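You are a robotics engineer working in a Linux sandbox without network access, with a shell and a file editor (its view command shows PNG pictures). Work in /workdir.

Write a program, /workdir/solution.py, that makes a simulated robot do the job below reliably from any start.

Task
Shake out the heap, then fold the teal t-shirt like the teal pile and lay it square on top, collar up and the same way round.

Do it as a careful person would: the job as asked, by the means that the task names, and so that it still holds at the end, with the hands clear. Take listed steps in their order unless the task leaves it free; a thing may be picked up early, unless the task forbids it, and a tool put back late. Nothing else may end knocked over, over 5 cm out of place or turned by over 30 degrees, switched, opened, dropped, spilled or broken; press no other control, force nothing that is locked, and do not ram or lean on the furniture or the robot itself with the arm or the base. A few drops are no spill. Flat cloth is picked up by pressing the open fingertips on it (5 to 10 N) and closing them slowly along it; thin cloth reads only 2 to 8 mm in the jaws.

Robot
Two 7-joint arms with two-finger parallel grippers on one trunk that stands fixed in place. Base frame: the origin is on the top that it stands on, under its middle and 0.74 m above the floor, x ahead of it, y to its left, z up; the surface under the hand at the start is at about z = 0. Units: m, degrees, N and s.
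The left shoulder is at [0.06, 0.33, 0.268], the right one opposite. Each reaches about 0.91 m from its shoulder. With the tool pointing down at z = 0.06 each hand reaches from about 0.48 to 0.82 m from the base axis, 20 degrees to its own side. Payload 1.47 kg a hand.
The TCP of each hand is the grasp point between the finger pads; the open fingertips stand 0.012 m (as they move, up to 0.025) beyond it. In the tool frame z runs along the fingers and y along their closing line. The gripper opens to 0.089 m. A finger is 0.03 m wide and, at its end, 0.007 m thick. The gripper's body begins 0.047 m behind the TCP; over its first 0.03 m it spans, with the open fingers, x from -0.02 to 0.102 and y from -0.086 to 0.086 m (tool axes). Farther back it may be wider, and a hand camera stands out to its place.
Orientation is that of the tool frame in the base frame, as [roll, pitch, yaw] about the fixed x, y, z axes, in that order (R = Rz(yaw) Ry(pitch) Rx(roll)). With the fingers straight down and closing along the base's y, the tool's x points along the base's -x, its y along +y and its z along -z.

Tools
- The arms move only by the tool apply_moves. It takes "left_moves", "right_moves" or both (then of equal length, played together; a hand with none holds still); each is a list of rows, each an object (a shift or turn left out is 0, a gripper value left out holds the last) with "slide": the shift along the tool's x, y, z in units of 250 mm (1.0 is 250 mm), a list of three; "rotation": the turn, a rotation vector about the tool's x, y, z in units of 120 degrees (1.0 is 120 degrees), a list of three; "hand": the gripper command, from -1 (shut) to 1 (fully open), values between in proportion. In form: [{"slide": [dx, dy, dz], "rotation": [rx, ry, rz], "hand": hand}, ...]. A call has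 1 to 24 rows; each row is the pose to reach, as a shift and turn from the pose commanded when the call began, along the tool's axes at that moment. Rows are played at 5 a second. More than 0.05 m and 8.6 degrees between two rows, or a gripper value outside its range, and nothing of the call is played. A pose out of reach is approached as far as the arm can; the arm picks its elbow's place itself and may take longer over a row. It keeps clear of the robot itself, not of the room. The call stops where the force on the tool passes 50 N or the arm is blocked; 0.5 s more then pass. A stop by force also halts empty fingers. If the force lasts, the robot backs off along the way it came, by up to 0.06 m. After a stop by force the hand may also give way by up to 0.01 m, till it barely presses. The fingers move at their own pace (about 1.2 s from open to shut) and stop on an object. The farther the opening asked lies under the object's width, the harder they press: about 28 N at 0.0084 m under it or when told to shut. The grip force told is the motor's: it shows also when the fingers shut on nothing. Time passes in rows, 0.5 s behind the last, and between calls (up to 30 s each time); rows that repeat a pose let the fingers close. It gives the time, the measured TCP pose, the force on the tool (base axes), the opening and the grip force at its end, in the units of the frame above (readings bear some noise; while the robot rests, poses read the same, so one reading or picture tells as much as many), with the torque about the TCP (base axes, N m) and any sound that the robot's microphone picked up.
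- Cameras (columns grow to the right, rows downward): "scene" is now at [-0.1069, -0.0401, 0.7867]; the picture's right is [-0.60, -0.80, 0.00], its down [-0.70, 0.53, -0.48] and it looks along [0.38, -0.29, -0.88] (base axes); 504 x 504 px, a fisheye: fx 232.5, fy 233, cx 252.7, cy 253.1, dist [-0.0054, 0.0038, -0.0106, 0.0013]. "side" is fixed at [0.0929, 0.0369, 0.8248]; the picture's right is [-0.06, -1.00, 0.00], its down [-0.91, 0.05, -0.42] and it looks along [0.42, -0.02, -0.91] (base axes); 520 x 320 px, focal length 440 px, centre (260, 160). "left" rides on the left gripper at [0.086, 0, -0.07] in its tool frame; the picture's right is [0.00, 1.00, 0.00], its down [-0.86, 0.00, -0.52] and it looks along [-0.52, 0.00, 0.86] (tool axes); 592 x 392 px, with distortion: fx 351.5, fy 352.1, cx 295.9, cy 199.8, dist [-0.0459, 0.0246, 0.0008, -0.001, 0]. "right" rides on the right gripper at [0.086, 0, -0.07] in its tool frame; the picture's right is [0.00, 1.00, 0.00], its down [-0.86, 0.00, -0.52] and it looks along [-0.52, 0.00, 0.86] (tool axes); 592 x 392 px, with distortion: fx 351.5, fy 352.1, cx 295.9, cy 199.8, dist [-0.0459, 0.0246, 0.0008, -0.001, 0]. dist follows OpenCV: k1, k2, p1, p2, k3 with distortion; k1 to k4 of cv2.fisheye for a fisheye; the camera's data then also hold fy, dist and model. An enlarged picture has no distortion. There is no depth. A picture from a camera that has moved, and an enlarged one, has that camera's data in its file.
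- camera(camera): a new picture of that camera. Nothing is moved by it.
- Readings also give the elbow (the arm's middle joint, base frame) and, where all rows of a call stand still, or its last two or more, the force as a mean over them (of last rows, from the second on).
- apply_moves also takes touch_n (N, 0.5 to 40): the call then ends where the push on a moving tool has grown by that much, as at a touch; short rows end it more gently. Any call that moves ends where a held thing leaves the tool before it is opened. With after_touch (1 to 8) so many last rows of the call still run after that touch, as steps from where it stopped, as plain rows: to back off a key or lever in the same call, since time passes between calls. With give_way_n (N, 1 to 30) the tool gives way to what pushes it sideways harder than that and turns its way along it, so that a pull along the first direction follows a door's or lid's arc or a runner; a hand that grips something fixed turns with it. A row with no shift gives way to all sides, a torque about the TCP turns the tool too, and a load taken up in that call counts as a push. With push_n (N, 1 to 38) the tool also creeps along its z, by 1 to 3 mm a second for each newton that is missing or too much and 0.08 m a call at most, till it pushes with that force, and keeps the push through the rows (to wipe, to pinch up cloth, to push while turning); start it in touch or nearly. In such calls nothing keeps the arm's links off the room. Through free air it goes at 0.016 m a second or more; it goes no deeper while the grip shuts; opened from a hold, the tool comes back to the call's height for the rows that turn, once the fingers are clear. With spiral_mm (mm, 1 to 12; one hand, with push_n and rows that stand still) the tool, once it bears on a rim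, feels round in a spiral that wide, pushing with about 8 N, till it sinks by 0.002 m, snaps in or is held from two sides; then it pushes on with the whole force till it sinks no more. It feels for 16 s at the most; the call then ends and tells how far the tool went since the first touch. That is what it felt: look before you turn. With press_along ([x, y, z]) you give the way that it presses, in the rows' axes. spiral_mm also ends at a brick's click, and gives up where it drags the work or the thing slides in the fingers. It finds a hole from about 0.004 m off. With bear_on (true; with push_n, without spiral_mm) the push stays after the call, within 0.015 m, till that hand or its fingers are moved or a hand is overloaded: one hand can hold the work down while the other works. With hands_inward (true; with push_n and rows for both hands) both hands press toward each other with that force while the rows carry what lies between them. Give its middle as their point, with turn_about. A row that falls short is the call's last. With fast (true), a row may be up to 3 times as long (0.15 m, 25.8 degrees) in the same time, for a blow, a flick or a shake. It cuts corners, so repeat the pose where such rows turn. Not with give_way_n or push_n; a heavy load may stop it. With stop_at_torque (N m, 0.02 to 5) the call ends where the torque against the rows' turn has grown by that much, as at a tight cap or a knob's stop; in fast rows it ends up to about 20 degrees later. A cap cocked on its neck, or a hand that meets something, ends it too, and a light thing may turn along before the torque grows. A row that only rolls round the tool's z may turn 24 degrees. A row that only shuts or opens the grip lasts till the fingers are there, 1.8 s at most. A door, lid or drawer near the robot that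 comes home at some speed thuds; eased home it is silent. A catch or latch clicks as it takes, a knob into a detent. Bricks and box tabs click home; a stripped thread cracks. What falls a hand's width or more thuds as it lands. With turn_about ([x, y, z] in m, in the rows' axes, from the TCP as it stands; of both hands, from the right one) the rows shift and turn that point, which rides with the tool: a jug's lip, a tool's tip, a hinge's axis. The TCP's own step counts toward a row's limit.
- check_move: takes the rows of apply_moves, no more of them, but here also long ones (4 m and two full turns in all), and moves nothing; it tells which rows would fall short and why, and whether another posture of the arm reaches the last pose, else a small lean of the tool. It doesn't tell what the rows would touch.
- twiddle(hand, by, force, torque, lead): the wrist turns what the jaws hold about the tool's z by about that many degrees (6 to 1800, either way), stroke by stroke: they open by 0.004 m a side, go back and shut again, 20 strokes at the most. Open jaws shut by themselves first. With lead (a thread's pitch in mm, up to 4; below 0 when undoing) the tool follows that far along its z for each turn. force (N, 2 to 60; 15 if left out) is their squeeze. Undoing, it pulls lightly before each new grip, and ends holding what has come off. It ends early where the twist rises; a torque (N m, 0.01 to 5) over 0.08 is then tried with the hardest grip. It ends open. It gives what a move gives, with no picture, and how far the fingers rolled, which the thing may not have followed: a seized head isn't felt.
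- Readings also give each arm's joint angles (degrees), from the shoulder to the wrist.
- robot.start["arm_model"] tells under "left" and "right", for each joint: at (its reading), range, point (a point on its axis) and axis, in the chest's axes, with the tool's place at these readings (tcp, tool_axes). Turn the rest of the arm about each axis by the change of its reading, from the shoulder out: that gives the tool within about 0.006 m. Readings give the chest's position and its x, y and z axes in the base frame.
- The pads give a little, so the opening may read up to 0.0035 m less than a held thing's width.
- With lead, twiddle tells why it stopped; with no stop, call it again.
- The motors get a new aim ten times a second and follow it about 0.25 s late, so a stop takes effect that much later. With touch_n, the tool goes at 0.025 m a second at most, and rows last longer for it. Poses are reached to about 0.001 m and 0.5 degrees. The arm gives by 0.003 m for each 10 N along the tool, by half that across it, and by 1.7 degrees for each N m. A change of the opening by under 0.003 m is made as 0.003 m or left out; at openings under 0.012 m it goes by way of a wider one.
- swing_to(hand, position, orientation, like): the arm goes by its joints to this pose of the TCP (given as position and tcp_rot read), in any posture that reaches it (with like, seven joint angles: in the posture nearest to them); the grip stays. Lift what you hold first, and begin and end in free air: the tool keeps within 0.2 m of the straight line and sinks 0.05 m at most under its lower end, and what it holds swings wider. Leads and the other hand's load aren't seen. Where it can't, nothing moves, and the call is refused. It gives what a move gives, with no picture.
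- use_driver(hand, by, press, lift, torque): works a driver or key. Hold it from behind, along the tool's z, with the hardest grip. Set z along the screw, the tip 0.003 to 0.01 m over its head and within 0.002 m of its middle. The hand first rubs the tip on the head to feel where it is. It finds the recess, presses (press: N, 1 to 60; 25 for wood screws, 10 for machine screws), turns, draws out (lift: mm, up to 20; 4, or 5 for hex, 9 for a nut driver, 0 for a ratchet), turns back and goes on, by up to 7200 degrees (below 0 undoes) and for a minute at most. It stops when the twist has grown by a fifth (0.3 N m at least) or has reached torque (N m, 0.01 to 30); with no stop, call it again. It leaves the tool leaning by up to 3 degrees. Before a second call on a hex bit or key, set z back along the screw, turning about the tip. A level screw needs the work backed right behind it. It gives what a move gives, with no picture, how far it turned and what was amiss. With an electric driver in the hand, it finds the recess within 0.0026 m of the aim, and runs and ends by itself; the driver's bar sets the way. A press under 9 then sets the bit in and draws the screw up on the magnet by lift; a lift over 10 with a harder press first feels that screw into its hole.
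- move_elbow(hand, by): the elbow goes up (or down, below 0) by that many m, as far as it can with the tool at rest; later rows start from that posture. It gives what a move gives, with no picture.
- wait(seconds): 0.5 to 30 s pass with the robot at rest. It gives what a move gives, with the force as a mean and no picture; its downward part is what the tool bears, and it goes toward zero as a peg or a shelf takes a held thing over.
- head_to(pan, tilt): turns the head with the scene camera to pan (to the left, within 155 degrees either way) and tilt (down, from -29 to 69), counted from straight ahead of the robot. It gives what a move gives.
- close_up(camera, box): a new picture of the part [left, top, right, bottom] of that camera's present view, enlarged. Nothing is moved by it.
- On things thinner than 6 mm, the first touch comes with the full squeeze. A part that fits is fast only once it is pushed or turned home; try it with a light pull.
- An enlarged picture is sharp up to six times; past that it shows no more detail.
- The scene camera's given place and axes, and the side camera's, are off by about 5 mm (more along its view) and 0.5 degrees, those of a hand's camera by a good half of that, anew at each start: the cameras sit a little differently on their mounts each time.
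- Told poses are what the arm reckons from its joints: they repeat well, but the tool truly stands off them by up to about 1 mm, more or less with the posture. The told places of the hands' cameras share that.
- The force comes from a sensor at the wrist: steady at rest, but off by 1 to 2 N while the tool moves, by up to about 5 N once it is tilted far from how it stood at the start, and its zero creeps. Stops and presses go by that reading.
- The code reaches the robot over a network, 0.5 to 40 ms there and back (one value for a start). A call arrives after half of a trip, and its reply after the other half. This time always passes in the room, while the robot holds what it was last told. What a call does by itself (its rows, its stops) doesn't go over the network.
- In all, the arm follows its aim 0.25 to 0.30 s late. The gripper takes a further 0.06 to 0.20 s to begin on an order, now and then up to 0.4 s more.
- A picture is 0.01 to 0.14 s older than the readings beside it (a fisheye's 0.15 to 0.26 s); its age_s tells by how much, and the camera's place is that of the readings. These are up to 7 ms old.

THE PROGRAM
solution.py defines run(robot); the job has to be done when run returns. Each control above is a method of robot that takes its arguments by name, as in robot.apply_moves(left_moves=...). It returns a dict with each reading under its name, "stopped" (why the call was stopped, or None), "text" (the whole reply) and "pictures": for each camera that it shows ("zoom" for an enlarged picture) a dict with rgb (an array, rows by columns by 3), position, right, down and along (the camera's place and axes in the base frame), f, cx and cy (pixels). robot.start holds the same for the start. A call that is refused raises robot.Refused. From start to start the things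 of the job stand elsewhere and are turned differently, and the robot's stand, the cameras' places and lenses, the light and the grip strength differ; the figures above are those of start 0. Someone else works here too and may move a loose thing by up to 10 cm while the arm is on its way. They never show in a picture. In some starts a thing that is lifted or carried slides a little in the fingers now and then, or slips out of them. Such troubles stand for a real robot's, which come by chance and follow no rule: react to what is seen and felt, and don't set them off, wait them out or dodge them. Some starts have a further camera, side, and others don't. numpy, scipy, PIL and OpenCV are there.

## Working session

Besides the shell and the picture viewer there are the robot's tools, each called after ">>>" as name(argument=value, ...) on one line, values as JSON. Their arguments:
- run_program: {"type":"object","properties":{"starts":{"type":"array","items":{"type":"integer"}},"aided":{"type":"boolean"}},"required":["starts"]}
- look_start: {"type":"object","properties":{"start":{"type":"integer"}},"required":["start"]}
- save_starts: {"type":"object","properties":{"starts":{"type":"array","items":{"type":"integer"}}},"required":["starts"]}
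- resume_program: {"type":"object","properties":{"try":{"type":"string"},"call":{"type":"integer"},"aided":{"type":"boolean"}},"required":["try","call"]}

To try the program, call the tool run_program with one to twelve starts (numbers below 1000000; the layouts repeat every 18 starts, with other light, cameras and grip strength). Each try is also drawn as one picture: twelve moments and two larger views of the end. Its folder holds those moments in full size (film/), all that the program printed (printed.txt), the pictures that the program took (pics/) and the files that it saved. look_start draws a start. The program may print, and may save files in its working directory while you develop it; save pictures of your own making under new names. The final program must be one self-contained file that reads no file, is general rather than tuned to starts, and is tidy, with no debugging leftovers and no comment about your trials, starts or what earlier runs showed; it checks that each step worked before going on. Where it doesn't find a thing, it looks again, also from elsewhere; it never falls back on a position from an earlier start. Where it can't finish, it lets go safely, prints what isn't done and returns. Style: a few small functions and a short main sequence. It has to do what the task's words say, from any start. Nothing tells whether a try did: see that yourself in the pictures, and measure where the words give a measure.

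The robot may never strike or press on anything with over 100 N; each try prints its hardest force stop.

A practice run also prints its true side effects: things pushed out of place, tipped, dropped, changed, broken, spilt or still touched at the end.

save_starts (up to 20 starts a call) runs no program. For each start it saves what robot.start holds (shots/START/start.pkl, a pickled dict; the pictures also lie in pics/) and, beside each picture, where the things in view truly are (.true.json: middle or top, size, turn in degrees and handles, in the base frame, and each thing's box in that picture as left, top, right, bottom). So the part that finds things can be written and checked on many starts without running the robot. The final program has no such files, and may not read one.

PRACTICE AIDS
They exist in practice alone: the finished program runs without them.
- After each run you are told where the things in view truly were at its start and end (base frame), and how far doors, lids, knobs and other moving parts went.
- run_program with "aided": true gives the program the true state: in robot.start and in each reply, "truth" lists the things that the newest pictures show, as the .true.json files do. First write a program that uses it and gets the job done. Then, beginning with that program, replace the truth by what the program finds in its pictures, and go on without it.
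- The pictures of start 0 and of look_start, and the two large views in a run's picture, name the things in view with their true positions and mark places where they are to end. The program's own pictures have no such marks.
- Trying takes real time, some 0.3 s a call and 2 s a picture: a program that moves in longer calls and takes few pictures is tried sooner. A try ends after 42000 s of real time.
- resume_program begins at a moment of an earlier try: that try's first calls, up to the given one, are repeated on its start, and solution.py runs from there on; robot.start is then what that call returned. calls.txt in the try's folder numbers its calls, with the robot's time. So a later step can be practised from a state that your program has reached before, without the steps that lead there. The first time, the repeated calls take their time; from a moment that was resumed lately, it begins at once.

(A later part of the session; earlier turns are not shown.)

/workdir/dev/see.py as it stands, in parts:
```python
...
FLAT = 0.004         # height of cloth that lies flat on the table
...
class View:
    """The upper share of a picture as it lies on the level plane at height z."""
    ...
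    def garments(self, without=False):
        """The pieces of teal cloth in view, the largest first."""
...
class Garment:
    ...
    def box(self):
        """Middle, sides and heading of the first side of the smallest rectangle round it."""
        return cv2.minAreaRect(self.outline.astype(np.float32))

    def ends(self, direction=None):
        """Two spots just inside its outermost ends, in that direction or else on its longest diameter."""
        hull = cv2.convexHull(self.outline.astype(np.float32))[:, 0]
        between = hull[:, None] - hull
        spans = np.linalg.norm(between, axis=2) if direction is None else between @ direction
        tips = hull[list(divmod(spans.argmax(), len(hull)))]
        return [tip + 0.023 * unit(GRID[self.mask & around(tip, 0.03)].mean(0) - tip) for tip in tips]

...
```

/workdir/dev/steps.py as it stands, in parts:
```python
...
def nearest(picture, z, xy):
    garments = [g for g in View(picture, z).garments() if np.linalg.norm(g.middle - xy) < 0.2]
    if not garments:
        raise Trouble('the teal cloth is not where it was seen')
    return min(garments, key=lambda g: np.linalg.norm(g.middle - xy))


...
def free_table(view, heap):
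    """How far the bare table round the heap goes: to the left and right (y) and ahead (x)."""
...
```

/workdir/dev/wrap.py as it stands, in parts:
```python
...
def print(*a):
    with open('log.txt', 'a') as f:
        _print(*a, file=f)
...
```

```bash
cd /workdir; cat dev/wrap.py; echo -----; cat dev/smoke.py; echo ----; cat dev/fake.py; echo ---; cat dev/t20.py; echo; cat dev/t35.py
```

```text
# ================================================================ development logging
import pickle, time, traceback
T0 = time.time()
_print = print
def print(*a):
    with open('log.txt', 'a') as f:
        _print(*a, file=f)
def R3(x):
    return np.round(np.array(x, float), 3).tolist()
class Proxy:
    def __init__(self, robot):
        self.r, self.start, self.Refused, self.n, self.truth, self.tag = robot, robot.start, robot.Refused, 0, robot.start.get('truth'), 'start'
    def __getattr__(self, name):
        def call(**kw):
            self.n += 1
            r = getattr(self.r, name)(**kw)
            if name in ('camera', 'close_up'):
                p = next(iter(r['pictures'].values()))
                self.truth = r.get('truth')
                pickle.dump((p, self.truth, {k: v for k, v in STATE['arms'].reply.items() if k not in ('pictures', 'arm_model')}), open('s%03d_%s_%s.pkl' % (self.n, self.tag, kw['camera']), 'wb'))
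            elif 'left_position' in r:
                print(' #%d %s%s t=%.1f real=%.0f' % (self.n, name[:5], ''.join(' ' + k for k in kw if k in ('push_n', 'fast')), r['time'], time.time() - T0),
                      *['| %s w=%.4f F=%s %s' % (R3(r[h + '_position']), r[h + '_gripper_width'], np.round(r[h + '_force']).astype(int).tolist(), np.round(r[h + '_joint angles']).astype(int).tolist()) for h in HANDS], r['stopped'] or '')
                for line in r['text'].splitlines():
                    if 'reach' in line or 'sound' in line or 'heard' in line:
                        print('    !!', line[:300])
            return r
        return call
STATE = {}
STOP = True
P = {}
LIMIT = 400
def logged(name, after=None):
    f = globals()[name]
    def g(*a, **k):
        if after is None:
            print('==', name); STATE['robot'].tag = name
            if name == 'tuck' and STATE.get('injected') and STOP:
                raise RuntimeError('recovered')
        out = f(*a, **k)
        if after: after(out, *a)
        return out
    globals()[name] = g
for n in ('shake_out', 'lay_flat', 'tuck', 'lift_strip', 'stack', 'let_go'):
    logged(n)
logged('offset', lambda o, *a: print('   offset', R3(o[0]), 'agreement %.2f' % o[1], 'spot', R3(a[2])))
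logged('camera_error', lambda o, *a: print('   camera error', R3(o * 1000)))
logged('free_table', lambda o, *a: print('   free', R3(o)))
def thing(name):
    c = [t for t in (STATE['robot'].truth or []) if t['name'] == name]
    return max(c, key=lambda t: t['centre'][2]) if c else None
_look = Job.look
def look(job):
    STATE['robot'].tag = 'look'
    if 'job' not in STATE:
        STATE['job'] = job; p = job.pile
        print('PILE', R3(p.middle), R3([p.heading, p.length, p.width, p.height, p.motif_area * 100]), 'head error', R3(job.eyes.head_error), 'neck', R3(job.neck), 'left', R3(job.left), thing('folded teal t-shirt'))
    s, b = _look(job)
    if job.arms.reply['time'] > LIMIT:
        raise RuntimeError('time limit')
    text = 'LOOK area %.3f motif %s %.4f' % (s.area, s.motif is not None and R3(s.motif), s.motif_area)
    if b is not None:
        m = (s.middle if s.motif is None else s.motif) @ b.across
        text += ' fault %.4f w %.3f head %.1f len %.3f corners %s hem %s most %s' % (b.fault, b.width, heading(b.along), np.ptp(b.u), R3([b.corner(1), b.corner(-1)]), R3([b.corner(k) @ b.across - m for k in (1, -1)]), R3([b.v.max() - m, b.v.min() - m]))
    print(text)
    t = thing('teal t-shirt')
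    if t: print('    truth', {k: t[k] for k in ('own_corners', 'neck', 'top_z', 'lies_open')})
    return s, b
Job.look = look
_init = Arms.__init__
def init(self, robot):
    _init(self, robot); STATE['arms'] = self
Arms.__init__ = init
IDS = {0: [0.4493, 0.1116, 0.2817, 0.3525, -0.171, 0.3416], 1: [0.3374, 0.1991, 0.3409, 0.4472, -0.1194, 0.2699], 2: [0.3794, 0.0972, 0.3516, 0.3522, -0.1713, 0.3548], 3: [0.4471, 0.1196, 0.2644, 0.3343, -0.2045, 0.3672], 4: [0.377, 0.1064, 0.3706, 0.3363, -0.2008, 0.3724], 5: [0.3828, 0.0813, 0.3071, 0.348, -0.1794, 0.371], 6: [0.4452, 0.1273, 0.2731, 0.3628, -0.1473, 0.3148], 7: [0.3292, 0.2123, 0.3706, 0.4362, -0.1546, 0.2765], 8: [0.3859, 0.0686, 0.3318, 0.3697, -0.2784, 0.3023], 9: [0.377, 0.1056, 0.3497, 0.4062, -0.2219, 0.3019], 10: [0.4355, 0.1576, 0.2983, 0.4967, -0.336, 0.2717], 11: [0.4519, 0.0992, 0.2627, 0.3278, -0.2144, 0.362], 12: [0.4366, 0.1538, 0.282, 0.4063, -0.2208, 0.3146], 13: [0.3709, 0.1227, 0.3644, 0.3401, -0.1942, 0.3401], 14: [0.3826, 0.087, 0.3375, 0.3983, -0.2348, 0.3144], 15: [0.385, 0.0712, 0.3329, 0.3845, -0.2572, 0.3523], 16: [0.3864, 0.062, 0.3372, 0.3978, -0.2365, 0.2824], 17: [0.3703, 0.1279, 0.3047, 0.382, -0.2597, 0.2933]}
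def side_view(job, tag):
    arms, pile = job.arms, job.pile
    STATE['robot'].tag = tag
    back = arms.pose['right'].copy()
    out = way(pile.heading + 90)
    arms.move(FAST, right=[to(at(pile.middle - 0.2 * out + 0.02 * way(pile.heading), 0.2), tilt=40 * out), to(at(pile.middle - 0.17 * out + 0.02 * way(pile.heading), 0.115)), to(), to()])
    job.eyes.hand('right')
    arms.move(FAST, right=[to(at(arms.pose['right'], 0.2)), to(back[:3], tilt=back[4:])])
_faults = faults
def faults(job):
    side_view(job, 'peek'); STATE['robot'].tag = 'stack_faults'; print('== stack_faults')
    return _faults(job)
def pile_box(p):
    pic = STATE['robot'].camera(camera='scene')['pictures']['scene']
    u, v = project(dict(pic, dist=None), at(p.middle, 0.04))
    d = np.hypot(u - pic['cx'], v - pic['cy']); k = np.arctan(d / pic['f']) * pic['f'] / d
    u, v = pic['cx'] + k * (u - pic['cx']), pic['cy'] + k * (v - pic['cy'])
    return [int(u - 50), int(v - 50), int(u + 50), int(v + 50)]
def resumed(job, arms):
    job.arms, job.step, job.repeats, job.released, job.stacked = arms, None, 0, [], False
    for h in HANDS:
        arms.pose[h][3] = yaw_at(h, arms.pose[h], SIDE[h] * arms.reply[h + '_joint angles'][6]) + (arms.pose[h][3] - yaw_at(h, arms.pose[h], SIDE[h] * arms.reply[h + '_joint angles'][6]) + 180) % 360 - 180
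    job.eyes = e = Eyes.__new__(Eyes); e.arms, e.robot, e.pan = arms, arms.robot, -3
    e.head_error, e.error = np.array(SAVED['head']), {h: np.array(v) / 1000 for h, v in zip(HANDS, SAVED['cams'])}
    job.pile = p = Pile.__new__(Pile); p.eyes = e
    p.middle = np.array(SAVED['middle']); p.heading, p.length, p.width, p.height, p.motif_area = SAVED['pile']; p.motif_area /= 100
    p.seen = nearest(e.head(), p.height, p.middle); p.motif = p.middle - 0.064 * way(p.heading)
    job.neck, job.left = np.array(SAVED['neck']), SAVED['left']
_check = Arms.check_hold
def check_hold(arms):
    tag = STATE['robot'].tag
    STATE[tag] = STATE.get(tag, 0) + 1
    if 'slip' in P and P['slip'][:2] == (tag, STATE[tag]):
        print('INJECTED SLIP', P['slip']); STATE['injected'] = True
        arms.move(**{h: [to(grip=0.03), to(), to(), to(), to(), to()] for h in P['slip'][2]})
        arms.move(**{h: [to(grip=0)] for h in P['slip'][2]})
    _check(arms)
Arms.check_hold = check_hold
_run = run
def run(robot):
    STATE['box'] = pile_box
    here = np.array(robot.start['left_position'] + robot.start['right_position'])
    sid = min(IDS, key=lambda i: np.abs(np.array(IDS[i]) - here).sum())
    P.update(VAR.get(sid, {})); print('VARIANT', sid, P)
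    if robot.start['time'] > 1:
        P.update(RES); print('RESUMED', P)
        robot.start['pictures'] = {'scene': robot.camera(camera='scene')['pictures']['scene']}
        Job.__init__ = resumed
    STATE['robot'] = Proxy(robot)
    try:
        _run(STATE['robot'])
    except Exception:
        print(traceback.format_exc()); _print(traceback.format_exc()[-600:])
    r = STATE['robot']; r.tag = 'end'
    if 'job' in STATE:
        p = STATE['job'].pile
        r.close_up(camera='scene', box=pile_box(p))
        S, T = thing('teal t-shirt'), thing('folded teal t-shirt')
        if S:
            loc = lambda q: R3([(q[:2] - p.middle) @ way(p.heading), (q[:2] - p.middle) @ way(p.heading + 90), q[2]])
            print('END neck', loc(S['neck']), 'corners', [loc(q) for q in S['corners']], 'own', [loc(q) for q in S['own_corners']], S['top_z'])
    _print(''.join(l for l in open('log.txt') if l.startswith(('Trying', 'Not', 'The shirt', 'END')))[-700:])
-----
import sys,os,pickle,glob; sys.path[:0]=['/workdir/dev','/workdir']
os.makedirs('/workdir/tmp/smoke',exist_ok=True); os.chdir('/workdir/tmp/smoke')
for f in glob.glob('*'): os.remove(f)
import fake, solution as S, numpy as np
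L=lambda f:pickle.load(open(glob.glob('/workdir/runs/'+f+'.pkl')[0],'rb'))[:2]
for hang in ('008_start3/s01_hang1','008_start0/s01_hang1'):
    looks=['013_start3/a_head','012_start3/s02_laid1','017_start31/s047_look_scene','017_start31/s060_look_scene','017_start31/s073_look_scene']
    last=[]
    lefts=['013_start3/a_left','013_start3/b_pile1','013_start3/b_pile2','013_start3/c_heap']
    def pics(self,cam,box):
        tag=S.STATE['robot'].tag
        if cam=='scene' and tag=='look': last[:]=[looks[0]]
        if cam=='left' and tag=='tuck': return L(last[0])
        if cam=='scene': return L(looks.pop(0) if tag=='look' else hang if tag=='shake_out' else '013_start3/a_head')
        if cam=='left' and lefts: return L(lefts.pop(0))
        return L('013_start3/a_right' if tag=='start' else '013_start3/b_pile2')
    S.offset=lambda *a:(np.zeros(2),1)
    f=fake.Fake(12,pics); S.STATE.clear()
    for h in S.HANDS: f.r[h+'_gripper_width']=0.0888
    S.run(f); print(f.r['time'],f.calls)
----
"""Kinematics-free stand-in for the robot: checks row limits and reach, and catches plain bugs."""
import pickle, numpy as np, copy
from scipy.spatial.transform import Rotation as Rot
class Refused(Exception): pass
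class Fake:
    Refused = Refused
    def __init__(self, sid, pics=None):
        self.start = pickle.load(open(f'/workdir/shots/{sid}/start.pkl', 'rb'))
        import json
        self.start['truth'] = json.load(open(f'/workdir/shots/{sid}/pics/000_scene.true.json'))['things']
        self.r = {k: v for k, v in self.start.items() if k not in ('pictures', 'arm_model')}
        self.pics = pics or (lambda self, cam, box: (self.start['pictures']['scene'], self.start['truth']))
        self.calls = 0
    def reply(self, **kw):
        self.calls += 1
        return dict(copy.deepcopy(self.r), **kw)
    def head_to(self, pan, tilt):
        self.r['time'] += 1.5
        return self.reply(pictures={})
    def swing_to(self, hand, position, orientation, like=None):
        self.r[hand + '_position'] = list(position); self.r[hand + '_tcp_rot'] = list(orientation); self.r['time'] += 2
        return self.reply(pictures={})
    def wait(self, seconds):
        self.r['time'] += seconds
        return self.reply(pictures={})
    def close_up(self, camera, box):
        p, t = self.pics(self, camera, box)
        return self.reply(pictures={'zoom': p}, truth=t)
    def camera(self, camera):
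        p, t = self.pics(self, camera, None)
        return self.reply(pictures={camera: p}, truth=t)
    def apply_moves(self, left_moves=None, right_moves=None, fast=False, **kw):
        assert not (left_moves and right_moves) or len(left_moves) == len(right_moves)
        for h, rows in (('left', left_moves), ('right', right_moves)):
            if not rows: continue
            assert 1 <= len(rows) <= 24
            p0 = np.array(self.r[h + '_position']); r0 = Rot.from_euler('xyz', self.r[h + '_tcp_rot'], degrees=True)
            lp, lr = p0, r0
            for i, row in enumerate(rows):
                p = p0 + r0.apply(np.array(row.get('slide',[0,0,0])) * 0.25); r = r0 * Rot.from_rotvec(np.array(row.get('rotation',[0,0,0])) * 120, degrees=True)
                d, a = np.linalg.norm(p - lp), np.degrees((lr.inv() * r).magnitude())
                if d > 0.05 * (3 if fast else 1) or a > 8.6 * (3 if fast else 1): raise Refused(f'{h} row {i}: {d:.3f} {a:.1f}')
                if 'hand' in row: self.r[h + '_gripper_width'] = max(0.005, (row['hand'] + 1) * 0.0445); self.r['time'] += 0.3 * (d < 1e-3)
                lp, lr = p, r
            if 'push_n' in kw or 'touch_n' in kw: lp = np.array([lp[0], lp[1], max(0.028, lp[2] - 0.02)])
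            self.r[h + '_position'] = lp.tolist(); self.r[h + '_tcp_rot'] = lr.as_euler('xyz', degrees=True).tolist()
        self.r['time'] += 0.55 + 0.2 * len(left_moves or right_moves)
        return self.reply(pictures={})
---
"""t20.py RUN...: unaided runs: final top view in the frame of the pile as first seen, with measures"""
import sys,glob,json,cv2,numpy as np; sys.path.insert(0,'/workdir/dev'); import vis
exec(''.join(open('/workdir/dev/%s.py'%n).read() for n in ('head','move','see','steps')))
def load(f):
    p=json.load(open(f[:-3]+'json')); p['rgb']=cv2.imread(f)[:,:,::-1].copy(); p['position']=np.array(p['position']); return p
def rect(p,c,ang,z,res=0.001,h=0.15):
    a=np.arange(h,-h,-res); U,V=np.meshgrid(a,a,indexing='ij')
    P=c+U[...,None]*way(ang)+V[...,None]*way(ang+90)
    uv=project(p,np.dstack([P,np.full(U.shape,z)])).astype(np.float32)
    im=cv2.remap(p['rgb'][:,:,::-1].copy(),uv,None,cv2.INTER_CUBIC)
    im=np.clip(im*min(2.5,200/np.percentile(im,90)),0,255).astype(np.uint8)
    px=lambda u,v:(int(round((h-v)/res)),int(round((h-u)/res)))
    cv2.rectangle(im,px(0.107,0.088),px(-0.107,-0.088),(255,255,0),1)
    cv2.rectangle(im,px(0.1145+0.015,0.0945+0.015),px(-0.1145-0.015,-0.0945-0.015),(0,0,255),1)
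    return im
ims=[];labels=[]
for d in sum([sorted(glob.glob('/workdir/runs/%s*/'%r)) for r in sys.argv[1:]],[]):
    ps=[load(f) for f in sorted(glob.glob(d+'pics/*_left.png'))]
    tops=[p for p in ps if abs(p['position'][2]-0.44)<0.006]; ends=[p for p in ps if abs(p['position'][2]-0.46)<0.006]
    if not ends: print(d,'no end'); continue
    xy=tops[1]['position'][:2]-(0.11,0)
    top=nearest(tops[1],0.038,xy); m,sides,ang=top.box(); m=np.array(m)
    q=max(range(4),key=lambda k:way(ang+90*k)@(m-top.motif)); ang+=90*q
    for p in ends:
        g=nearest(p,0.06,xy); u,v=(g.outline-m)@way(ang),(g.outline-m)@way(ang+90); b=g.box()
        w=lambda lo,hi:'%+.0f/%+.0f'%(1000*v[(u>lo)&(u<hi)].max(),1000*v[(u>lo)&(u<hi)].min())
        print(d[14:-1],'pile %.0fx%.0f'%(1000*sides[q%2],1000*sides[1-q%2]),'u %+.0f/%+.0f'%(1000*u.max(),1000*u.min()),'v far',w(0.02,0.2),'near',w(-0.2,-0.07),'box %.0fx%.0f turn %+.1f fill %.2f'%(1000*max(b[1]),1000*min(b[1]),(b[2]-ang+45)%90-45,g.area/np.prod(b[1])),'print %+.0f %+.0f'%(1000*(g.motif-top.motif)@way(ang),1000*(g.motif-top.motif)@way(ang+90)))
        ims.append(rect(p,m,ang,0.06)); labels.append(d[14:-1])
vis.sheet(ims,6 if len(ims)>8 else 3 if len(ims)<7 else 4,labels=labels)

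"""t35.py RUN...: the look after the first shake: body fit and decision margins"""
import sys,glob,json,pickle,cv2,numpy as np; sys.path.insert(0,'/workdir/dev'); import vis
exec(''.join(open('/workdir/dev/%s.py'%n).read() for n in ('head','move','see','steps')))
def load(f):
    p=json.load(open(f[:-3]+'json')); p['rgb']=cv2.imread(f)[:,:,::-1].copy(); p['position']=np.array(p['position']); return p
class Pl: width,length=0.177,0.215
ims=[];lab=[]
for d in sum([sorted(glob.glob('/workdir/runs/%s*/'%r)) for r in sys.argv[1:]],[]):
    zs=sorted(glob.glob(d+'pics/*zoom.png'))
    if len(zs)<6: continue
    p=load(zs[4]); view=View(p); gs=view.garments()
    g=min(gs,key=lambda g:g.middle[1])
    fits=sorted([b for b in (Body(g.outline,a) for a in range(0,360,15)) if b.fault<1],key=lambda b:b.fault)
    b=find_body(g,Pl)
    t='%-17s area %.3f ymin %.3f'%(d[14:-1],g.area,g.outline[:,1].min())
    if b: t+=' fault %.4f w %.3f len %.3f head %.0f reach %.3f motif %.2f'%(b.fault,b.width,b.length,heading(b.along),reach(hem_corners(b)),(g.motif-b.corner(1))@b.along/b.length if g.motif is not None else -1)
    else: t+=' NONE '+' | '.join('f %.4f w %.3f len %.3f h %.0f m %.3f'%(b.fault,b.width,b.length,heading(b.along),(g.motif-b.corner(1))@b.along) for b in fits[:6])
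    print(t)
    ims.append(np.clip(view.rgb[::-1,::-1,::-1][40:,130:560],0,255).astype(np.uint8)[::2,::2]); lab.append(d[14:-1])
vis.sheet(ims[-36:],9,labels=lab[-36:])
```

```bash
cd /workdir; ls runs | tail -30; ls runs/035*/ ; cat runs/035*/printed.txt; cat runs/035*/calls.txt | tail -14; grep -n "def shake" -A6 dev/move.py; cat dev/vis.py
```

```text
031_start6
031_start8
032_start500004
032_start500005
032_start500006
032_start500007
032_start500008
032_start500009
032_start500010
032_start500011
032_start500012
032_start500013
032_start500014
032_start500015
033_start500016
033_start500017
033_start500018
033_start500019
033_start500020
033_start500021
033_start500022
033_start500024
033_start500028
033_start500029
033_start500030
033_start500031
034_start500029
035_start500029
036_start500016
037_start500016
calls.txt
film
film.png
pics
printed.txt
solution.py
[([0.243, -0.126, 0.159], 0.0346), ([0.579, -0.157, 0.162], 0.0349)]
[([0.292, -0.132, 0.18], 0.0706), ([0.53, -0.153, 0.18], 0.0698)]
25 27.3 s apply_moves
26 29.5 s apply_moves
27 32.5 s apply_moves
28 34.2 s apply_moves
29 34.2 s close_up
30 37.5 s apply_moves
31 40.5 s apply_moves
32 41.5 s apply_moves
33 43.8 s apply_moves
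34 43.9 s camera
35 45.2 s apply_moves
36 45.2 s camera
37 47.8 s apply_moves
38 47.8 s close_up
191:    def shake(self):
192-        jerks = [(0.05, -0.08), (-0.03, 0)] * 2 + [(0, 0)]
193-        self.play({h: [(self.pose[h] + [x, 0, z, 0, 0, 0], None) for x, z in jerks] for h in HANDS}, fast=True)
194-        self.check_hold()
195-
196-    def check_hold(self):
197-        if not all(self.holds(h) for h in HANDS):
import numpy as np, cv2, json, pickle, glob
def load(path):
    p=json.load(open(path[:-4]+'.json')); p={k:(np.array(v) if isinstance(v,list) else v) for k,v in p.items()}
    p['rgb']=cv2.imread(path)[:,:,::-1].copy(); return p
def project(p,X):
    d=np.asarray(X,float)-p['position']
    x,y,z=d@p['right'],d@p['down'],d@p['along']
    x,y=x/z,y/z
    if p.get('model')=='fisheye':
        r=np.hypot(x,y)+1e-12; t=np.arctan(r); k=p['dist']; s=t*(1+k[0]*t**2+k[1]*t**4+k[2]*t**6+k[3]*t**8)/r; x,y=x*s,y*s
    elif p.get('model')=='radial':
        k1,k2,p1,p2,k3=p['dist']; r2=x*x+y*y; s=1+k1*r2+k2*r2**2+k3*r2**3
        x,y=x*s+2*p1*x*y+p2*(r2+2*x*x),y*s+p1*(r2+2*y*y)+2*p2*x*y
    return np.stack([p['f']*x+p['cx'],p.get('fy',p['f'])*y+p['cy']],-1)
def top(p,x0=0.05,x1=0.85,y0=-0.6,y1=0.4,res=0.002,z=0.0,grid=True,marks=()):
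    xs=np.arange(x1,x0,-res); ys=np.arange(y1,y0,-res)
    X,Y=np.meshgrid(xs,ys,indexing='ij')
    uv=project(p,np.stack([X,Y,np.full_like(X,z)],-1)).astype(np.float32)
    im=cv2.remap(p['rgb'][:,:,::-1].copy(),uv[...,0],uv[...,1],cv2.INTER_CUBIC)
    px=lambda q:(int(round((y1-q[1])/res)),int(round((x1-q[0])/res)))
    if grid:
        for x in np.arange(np.ceil(x0*10)/10,x1,0.1):
            cv2.putText(im,'%.1f'%x,(0,px((x,0))[1]+4),0,0.4,(0,0,255),1)
            for y in np.arange(np.ceil(y0*10)/10,y1,0.1): cv2.drawMarker(im,px((x,y)),(0,0,255),cv2.MARKER_CROSS,5)
        for y in np.arange(np.ceil(y0*10)/10,y1,0.1): cv2.putText(im,'%.1f'%y,(px((0,y))[0]-12,12),0,0.4,(0,0,255),1)
    for i,m in enumerate(marks):
        cv2.circle(im,px(m),3,(255,0,255),-1); cv2.putText(im,str(i),(px(m)[0]+4,px(m)[1]),0,0.45,(255,255,255),1)
    return im
def sheet(ims,cols,path='/workdir/tmp/v.png',scale=1.0,labels=None):
    h=max(i.shape[0] for i in ims); w=max(i.shape[1] for i in ims)
    rows=(len(ims)+cols-1)//cols; out=np.zeros((rows*h,cols*w,3),np.uint8)
    for k,i in enumerate(ims): out[k//cols*h:k//cols*h+i.shape[0],k%cols*w:k%cols*w+i.shape[1]]=i
    if scale!=1: out=cv2.resize(out,None,fx=scale,fy=scale,interpolation=cv2.INTER_AREA)
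    for k,l in enumerate(labels or []): cv2.putText(out,str(l),(int(k%cols*w*scale)+3,int((k//cols+1)*h*scale)-5),0,0.45,(0,255,255),1)
    cv2.imwrite(path,out)
```

```bash
cd /workdir; tail -25 runs/035*/solution.py; cat runs/033_start500029/printed.txt; cat runs/033_start500029/calls.txt | head -60 | tr '\n' ';'; ls runs/033_start500029/pics | grep png | tr '\n' ' '
```

```text
                next_step(job)
            if job.stacked:
                found = faults(job)
                print('Not done: the shirt is on the pile, but ' + ' and '.join(found) if found else 'The shirt lies folded on the pile.')
                return
        except (Trouble, robot.Refused) as trouble:
            print('Trying again:', trouble)
            let_go(arms)
    stacked = job and job.stacked
    print('Not done: how the shirt lies on the pile could not be checked.' if stacked else 'Not done: the shirt is not folded and stacked.')


def run(robot):
    arms = Arms(robot)
    def snap():
        robot.camera(camera='right')
        print([(np.round(arms.position(h), 3).tolist(), arms.opening(h)) for h in HANDS])
    for h in HANDS:
        arms.settle(h)
    arms.play({h: [(arms.pose[h] + [0, 0, z, 0, 0, 0], 0.035) for z in (0.06, 0.06, -0.02, -0.02, 0.06, 0.06, -0.02, -0.02, 0.04)] for h in HANDS}, fast=True)
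    snap()
    arms.together(arms.half() - 0.05, [((arms.pose['left'][:2] + arms.pose['right'][:2]) / 2, 0.18, 175)], grip=0.07, speed=0.3)
    snap()
    arms.park()
    robot.close_up(camera='scene', box=[145, 145, 361, 361])
Trying again: stopped in row 2 (right hand): the force on the tool passed its limit at 50 N (the readings are from after the stop); the commanded pose is now the measured one
Trying again: the cloth did not come between the fingers
Trying again: stopped in row 2 (right hand): the force on the tool passed its limit at 50 N (the readings are from after the stop); the commanded pose is now the measured one
The shirt lies folded on the pile.
1 2.4 s apply_moves;2 4.0 s apply_moves;3 4.0 s camera;4 4.0 s camera;5 5.4 s head_to;6 5.4 s close_up;7 5.5 s close_up;8 6.6 s apply_moves;9 6.7 s camera;10 8.0 s apply_moves;11 8.0 s camera;12 10.2 s apply_moves;13 10.2 s close_up;14 12.7 s swing_to;15 14.0 s apply_moves;16 14.0 s camera;17 16.0 s swing_to;18 17.9 s swing_to;19 19.6 s apply_moves;20 19.6 s camera;21 19.7 s camera;22 21.5 s apply_moves;23 22.5 s apply_moves;24 26.0 s apply_moves;25 27.3 s apply_moves;26 29.5 s apply_moves;27 32.5 s apply_moves;28 34.2 s apply_moves;29 34.2 s close_up;30 37.5 s apply_moves;31 40.5 s apply_moves;32 41.5 s apply_moves;33 44.1 s apply_moves;34 44.1 s close_up;35 46.1 s swing_to;36 47.5 s swing_to;37 50.0 s apply_moves;38 50.0 s camera;39 50.1 s camera;40 51.1 s apply_moves;41 53.5 s apply_moves;42 55.2 s apply_moves;43 56.5 s apply_moves;44 58.0 s apply_moves;45 60.0 s apply_moves;46 60.9 s apply_moves;47 60.9 s close_up;48 62.4 s swing_to;49 63.5 s swing_to;50 64.9 s apply_moves;51 64.9 s camera;52 65.0 s camera;53 66.0 s apply_moves;54 67.5 s apply_moves;55 74.3 s apply_moves;56 75.2 s apply_moves;57 82.0 s apply_moves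;58 83.0 s apply_moves;59 89.7 s apply_moves;60 90.9 s apply_moves;000_left.png 000_right.png 000_scene.png 000_side.png 003_left.png 004_right.png 007_zoom.png 008_zoom.png 010_left.png 012_left.png 014_zoom.png 018_left.png 023_left.png 024_right.png 034_zoom.png 040_zoom.png 045_left.png 046_right.png 056_zoom.png 060_left.png 061_right.png 080_zoom.png 085_left.png 086_right.png 096_zoom.png 101_left.png 102_right.png 112_zoom.png 118_zoom.png 123_left.png 124_right.png 133_zoom.png 139_zoom.png 144_left.png 145_right.png 154_zoom.png 159_zoom.png 163_left.png 164_right.png 173_zoom.png 179_zoom.png 184_left.png 185_right.png 198_zoom.png 202_left.png 203_right.png 212_zoom.png 216_left.png 217_right.png 226_zoom.png 231_left.png 232_right.png 240_zoom.png 250_left.png 
```

```bash
cd /workdir; python dev/t35.py 033 032
```

```text
033_start500016   area 0.101 ymin -0.420 fault 0.0012 w 0.323 len 0.325 head 6 reach 0.503 motif 0.82
033_start500017   area 0.097 ymin -0.418 fault 0.0016 w 0.326 len 0.315 head 7 reach 0.509 motif 0.85
033_start500018   area 0.079 ymin -0.366 fault 0.0020 w 0.329 len 0.307 head -82 reach 0.694 motif 0.67
033_start500019   area 0.080 ymin -0.342 fault 0.0030 w 0.331 len 0.302 head -79 reach 0.650 motif 0.67
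033_start500020   area 0.100 ymin -0.404 fault 0.0012 w 0.321 len 0.327 head 6 reach 0.500 motif 0.81
033_start500021   area 0.098 ymin -0.416 fault 0.0014 w 0.321 len 0.320 head 5 reach 0.498 motif 0.82
033_start500022   area 0.082 ymin -0.334 fault 0.0019 w 0.318 len 0.283 head -85 reach 0.627 motif 0.78
033_start500024   area 0.082 ymin -0.304 fault 0.0017 w 0.317 len 0.286 head -86 reach 0.631 motif 0.76
033_start500028   area 0.083 ymin -0.264 fault 0.0021 w 0.315 len 0.278 head -90 reach 0.604 motif 0.85
033_start500029   area 0.086 ymin -0.364 fault 0.0040 w 0.321 len 0.343 head -113 reach 0.819 motif 0.68
033_start500030   area 0.087 ymin -0.342 fault 0.0020 w 0.322 len 0.276 head -98 reach 0.693 motif 0.87
033_start500031   area 0.085 ymin -0.318 fault 0.0018 w 0.328 len 0.306 head -84 reach 0.645 motif 0.76
032_start500004   area 0.082 ymin -0.322 fault 0.0020 w 0.315 len 0.294 head -87 reach 0.634 motif 0.78
032_start500005   area 0.086 ymin -0.208 fault 0.0015 w 0.324 len 0.304 head -89 reach 0.588 motif 0.78
032_start500006   area 0.085 ymin -0.314 fault 0.0017 w 0.316 len 0.302 head -86 reach 0.632 motif 0.78
032_start500007   area 0.100 ymin -0.410 fault 0.0012 w 0.321 len 0.326 head 7 reach 0.498 motif 0.82
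032_start500008   area 0.085 ymin -0.310 fault 0.0015 w 0.315 len 0.303 head -82 reach 0.612 motif 0.76
032_start500009   area 0.084 ymin -0.298 fault 0.0020 w 0.319 len 0.280 head -88 reach 0.633 motif 0.83
032_start500010   area 0.083 ymin -0.244 fault 0.0018 w 0.316 len 0.278 head -85 reach 0.592 motif 0.81
032_start500011   area 0.084 ymin -0.212 fault 0.0013 w 0.316 len 0.294 head -88 reach 0.585 motif 0.80
032_start500012   area 0.083 ymin -0.296 fault 0.0015 w 0.317 len 0.285 head -86 reach 0.619 motif 0.80
032_start500013   area 0.081 ymin -0.338 fault 0.0018 w 0.320 len 0.303 head -85 reach 0.642 motif 0.71
032_start500014   area 0.085 ymin -0.328 fault 0.0015 w 0.320 len 0.302 head -86 reach 0.640 motif 0.77
032_start500015   area 0.096 ymin -0.404 fault 0.0017 w 0.321 len 0.316 head 5 reach 0.505 motif 0.82
```

View /workdir/tmp/v.png

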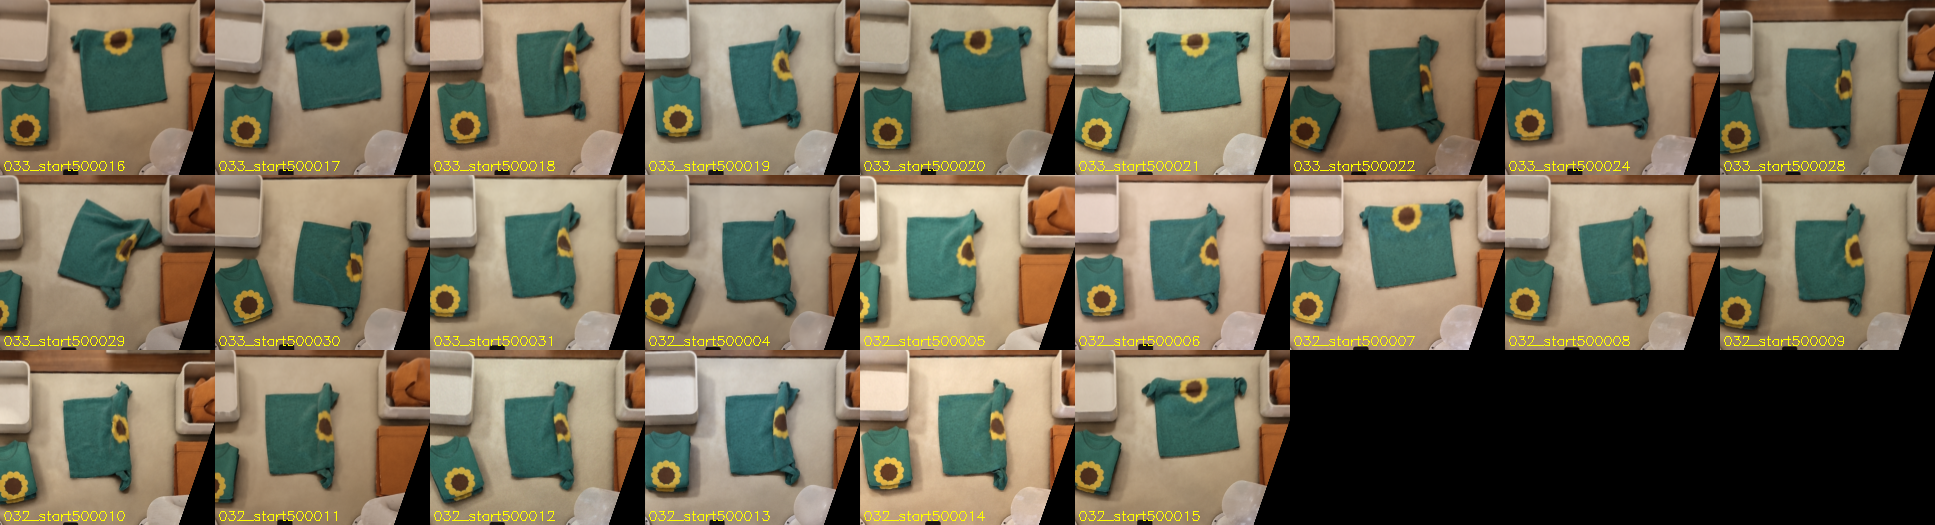

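```bash
cd /workdir; cat > dev/t38.py <<'EOF'
"""t38.py RUN...: distance of the first grasp spots from the bounds of the free table"""
import sys,glob,json,pickle,cv2,numpy as np; sys.path.insert(0,'/workdir/dev'); import vis
exec(''.join(open('/workdir/dev/%s.py'%n).read() for n in ('head','move','see','steps')))
def load(f):
    p=json.load(open(f[:-3]+'json')); p['rgb']=cv2.imread(f)[:,:,::-1].copy(); p['position']=np.array(p['position']); return p
for d in sum([sorted(glob.glob('/workdir/runs/%s*/'%r)) for r in sys.argv[1:]],[]):
    zs=sorted(glob.glob(d+'pics/*zoom.png'))
    gs=View(load(zs[0])).garments()[:2]
    pile,heap=sorted(gs,key=lambda g:np.prod(g.box()[1])/g.area)
    l,r,a=free_table(heap.view,heap)
    ps=[load(f) for f in sorted(glob.glob(d+'pics/*_left.png'))[:7]]
    tops=[p for p in ps if abs(p['position'][2]-0.48)<0.006]
    s=nearest(tops[0],FLAT,heap.middle) if tops else heap
    e=s.ends()
    print(d[14:-1],'left %.3f right %.3f ahead %.3f'%(l,r,a),'spots',np.round(e,3).tolist(),'outline to left %.3f to right %.3f'%(l-s.outline[:,1].max(),s.outline[:,1].min()-r),'spot to left %.3f right %.3f'%(l-max(q[1] for q in e),min(q[1] for q in e)-r))
EOF
python dev/t38.py 033 032 030; python - <<'EOF'
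import json
for s in (0,5,11):
    t=json.load(open(f'/workdir/shots/{s}/pics/000_scene.true.json'))['things']
    for x in t: print(s,x['name'],{k:x[k] for k in x if k in('centre','size','turn','top')})
EOF
```

```text
033_start500016 left 0.078 right -0.464 ahead 0.760 spots [[0.363, -0.121], [0.532, -0.015]] outline to left 0.052 to right 0.296 spot to left 0.093 right 0.343
033_start500017 left 0.046 right -0.462 ahead 0.764 spots [[0.369, -0.123], [0.535, -0.015]] outline to left 0.020 to right 0.292 spot to left 0.061 right 0.339
033_start500018 left 0.046 right -0.468 ahead 0.764 spots [[0.362, -0.126], [0.529, -0.019]] outline to left 0.016 to right 0.300 spot to left 0.065 right 0.342
033_start500019 left 0.050 right -0.464 ahead 0.760 spots [[0.36, -0.125], [0.533, -0.018]] outline to left 0.018 to right 0.296 spot to left 0.068 right 0.339
033_start500020 left 0.066 right -0.454 ahead 0.754 spots [[0.367, -0.123], [0.536, -0.015]] outline to left 0.040 to right 0.284 spot to left 0.081 right 0.331
033_start500021 left 0.056 right -0.460 ahead 0.742 spots [[0.369, -0.12], [0.537, -0.013]] outline to left 0.028 to right 0.292 spot to left 0.069 right 0.340
033_start500022 left 0.070 right -0.450 ahead 0.740 spots [[0.362, -0.122], [0.531, -0.016]] outline to left 0.036 to right 0.286 spot to left 0.086 right 0.328
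033_start500024 left 0.088 right -0.454 ahead 0.758 spots [[0.364, -0.127], [0.531, -0.021]] outline to left 0.060 to right 0.286 spot to left 0.109 right 0.327
033_start500028 left 0.138 right -0.420 ahead 0.688 spots [[0.312, -0.074], [0.485, 0.035]] outline to left 0.052 to right 0.304 spot to left 0.103 right 0.346
033_start500029 left 0.182 right -0.354 ahead 0.736 spots [[0.364, -0.021], [0.533, 0.086]] outline to left 0.048 to right 0.292 spot to left 0.096 right 0.333
033_start500030 left 0.062 right -0.468 ahead 0.760 spots [[0.369, -0.126], [0.537, -0.018]] outline to left 0.032 to right 0.302 spot to left 0.080 right 0.342
033_start500031 left 0.088 right -0.450 ahead 0.754 spots [[0.368, -0.128], [0.535, -0.02]] outline to left 0.058 to right 0.280 spot to left 0.108 right 0.322
032_start500004 left 0.074 right -0.444 ahead 0.732 spots [[0.367, -0.123], [0.535, -0.015]] outline to left 0.040 to right 0.280 spot to left 0.089 right 0.321
032_start500005 left 0.192 right -0.348 ahead 0.734 spots [[0.364, -0.022], [0.535, 0.086]] outline to left 0.056 to right 0.284 spot to left 0.106 right 0.326
032_start500006 left 0.080 right -0.452 ahead 0.742 spots [[0.365, -0.129], [0.537, -0.021]] outline to left 0.050 to right 0.282 spot to left 0.101 right 0.323
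032_start500007 left 0.064 right -0.458 ahead 0.750 spots [[0.369, -0.12], [0.538, -0.014]] outline to left 0.036 to right 0.290 spot to left 0.078 right 0.338
032_start500008 left 0.080 right -0.444 ahead 0.732 spots [[0.362, -0.123], [0.535, -0.015]] outline to left 0.046 to right 0.278 spot to left 0.095 right 0.321
032_start500009 left 0.092 right -0.454 ahead 0.738 spots [[0.364, -0.124], [0.533, -0.018]] outline to left 0.060 to right 0.288 spot to left 0.110 right 0.330
032_start500010 left 0.148 right -0.408 ahead 0.682 spots [[0.315, -0.077], [0.485, 0.031]] outline to left 0.068 to right 0.288 spot to left 0.117 right 0.331
032_start500011 left 0.178 right -0.356 ahead 0.748 spots [[0.367, -0.024], [0.533, 0.082]] outline to left 0.048 to right 0.292 spot to left 0.096 right 0.332
032_start500012 left 0.082 right -0.446 ahead 0.736 spots [[0.364, -0.13], [0.533, -0.021]] outline to left 0.054 to right 0.274 spot to left 0.103 right 0.316
032_start500013 left 0.060 right -0.466 ahead 0.738 spots [[0.362, -0.122], [0.531, -0.016]] outline to left 0.026 to right 0.302 spot to left 0.076 right 0.344
032_start500014 left 0.070 right -0.472 ahead 0.748 spots [[0.364, -0.123], [0.535, -0.016]] outline to left 0.036 to right 0.308 spot to left 0.086 right 0.349
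032_start500015 left 0.090 right -0.446 ahead 0.746 spots [[0.369, -0.123], [0.538, -0.014]] outline to left 0.062 to right 0.274 spot to left 0.104 right 0.323
030_start400000 left 0.072 right -0.448 ahead 0.744 spots [[0.361, -0.124], [0.531, -0.015]] outline to left 0.038 to right 0.284 spot to left 0.087 right 0.324
030_start400002 left 0.148 right -0.402 ahead 0.710 spots [[0.313, -0.074], [0.481, 0.034]] outline to left 0.066 to right 0.288 spot to left 0.114 right 0.328
030_start400003 left 0.170 right -0.366 ahead 0.744 spots [[0.362, -0.024], [0.531, 0.087]] outline to left 0.034 to right 0.300 spot to left 0.083 right 0.342
030_start400007 left 0.074 right -0.464 ahead 0.752 spots [[0.367, -0.129], [0.534, -0.021]] outline to left 0.054 to right 0.288 spot to left 0.095 right 0.335
030_start400011 left 0.056 right -0.456 ahead 0.736 spots [[0.362, -0.125], [0.531, -0.017]] outline to left 0.024 to right 0.290 spot to left 0.073 right 0.331
030_start400013 left 0.060 right -0.450 ahead 0.752 spots [[0.367, -0.118], [0.538, -0.011]] outline to left 0.030 to right 0.282 spot to left 0.071 right 0.332
030_start400014 left 0.070 right -0.454 ahead 0.732 spots [[0.363, -0.125], [0.533, -0.019]] outline to left 0.040 to right 0.288 spot to left 0.089 right 0.329
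030_start400017 left 0.056 right -0.466 ahead 0.752 spots [[0.371, -0.125], [0.538, -0.017]] outline to left 0.032 to right 0.294 spot to left 0.073 right 0.341
030_start52025 left 0.096 right -0.450 ahead 0.740 spots [[0.367, -0.127], [0.535, -0.018]] outline to left 0.066 to right 0.282 spot to left 0.114 right 0.323
030_start90001 left 0.176 right -0.358 ahead 0.738 spots [[0.368, -0.027], [0.539, 0.08]] outline to left 0.046 to right 0.290 spot to left 0.096 right 0.331
030_start90008 left 0.066 right -0.456 ahead 0.748 spots [[0.362, -0.124], [0.531, -0.015]] outline to left 0.032 to right 0.290 spot to left 0.081 right 0.332
030_start90013 left 0.046 right -0.454 ahead 0.738 spots [[0.367, -0.125], [0.536, -0.018]] outline to left 0.022 to right 0.280 spot to left 0.064 right 0.329
0 teal t-shirt {'centre': [0.441, -0.067, 0.032]}
0 folded teal t-shirt {'centre': [0.304, 0.184, 0.031], 'size': [0.189, 0.229, 0.021]}
0 folded teal t-shirt {'centre': [0.303, 0.191, 0.01], 'size': [0.189, 0.229, 0.021]}
0 laundry tray {'centre': [0.619, 0.245, 0.03], 'size': [0.3, 0.23, 0.06]}
0 storm peg {'centre': [0.42, 0.37, 0.008], 'size': [0.076, 0.02, 0.016]}
0 storm peg {'centre': [0.36, 0.37, 0.008], 'size': [0.076, 0.02, 0.016]}
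0 peg tin {'centre': [0.25, 0.37, 0.02], 'size': [0.075, 0.12, 0.04]}
5 teal t-shirt {'centre': [0.441, -0.067, 0.032]}
5 folded teal t-shirt {'centre': [0.288, 0.194, 0.031], 'size': [0.189, 0.229, 0.021]}
5 folded teal t-shirt {'centre': [0.287, 0.191, 0.01], 'size': [0.189, 0.229, 0.021]}
5 laundry tray {'centre': [0.61, 0.256, 0.03], 'size': [0.3, 0.23, 0.06]}
5 storm peg {'centre': [0.36, 0.37, 0.008], 'size': [0.076, 0.02, 0.016]}
5 storm peg {'centre': [0.42, 0.37, 0.008], 'size': [0.076, 0.02, 0.016]}
5 peg tin {'centre': [0.25, 0.37, 0.02], 'size': [0.075, 0.12, 0.04]}
11 teal t-shirt {'centre': [0.459, -0.073, 0.032]}
11 folded teal t-shirt {'centre': [0.324, 0.196, 0.031], 'size': [0.189, 0.229, 0.021]}
11 folded teal t-shirt {'centre': [0.323, 0.197, 0.01], 'size': [0.189, 0.229, 0.021]}
11 laundry tray {'centre': [0.607, 0.254, 0.03], 'size': [0.3, 0.23, 0.06]}
11 storm peg {'centre': [0.42, 0.37, 0.008], 'size': [0.076, 0.02, 0.016]}
11 storm peg {'centre': [0.36, 0.37, 0.008], 'size': [0.076, 0.02, 0.016]}
11 peg tin {'centre': [0.25, 0.37, 0.02], 'size': [0.075, 0.12, 0.04]}
```

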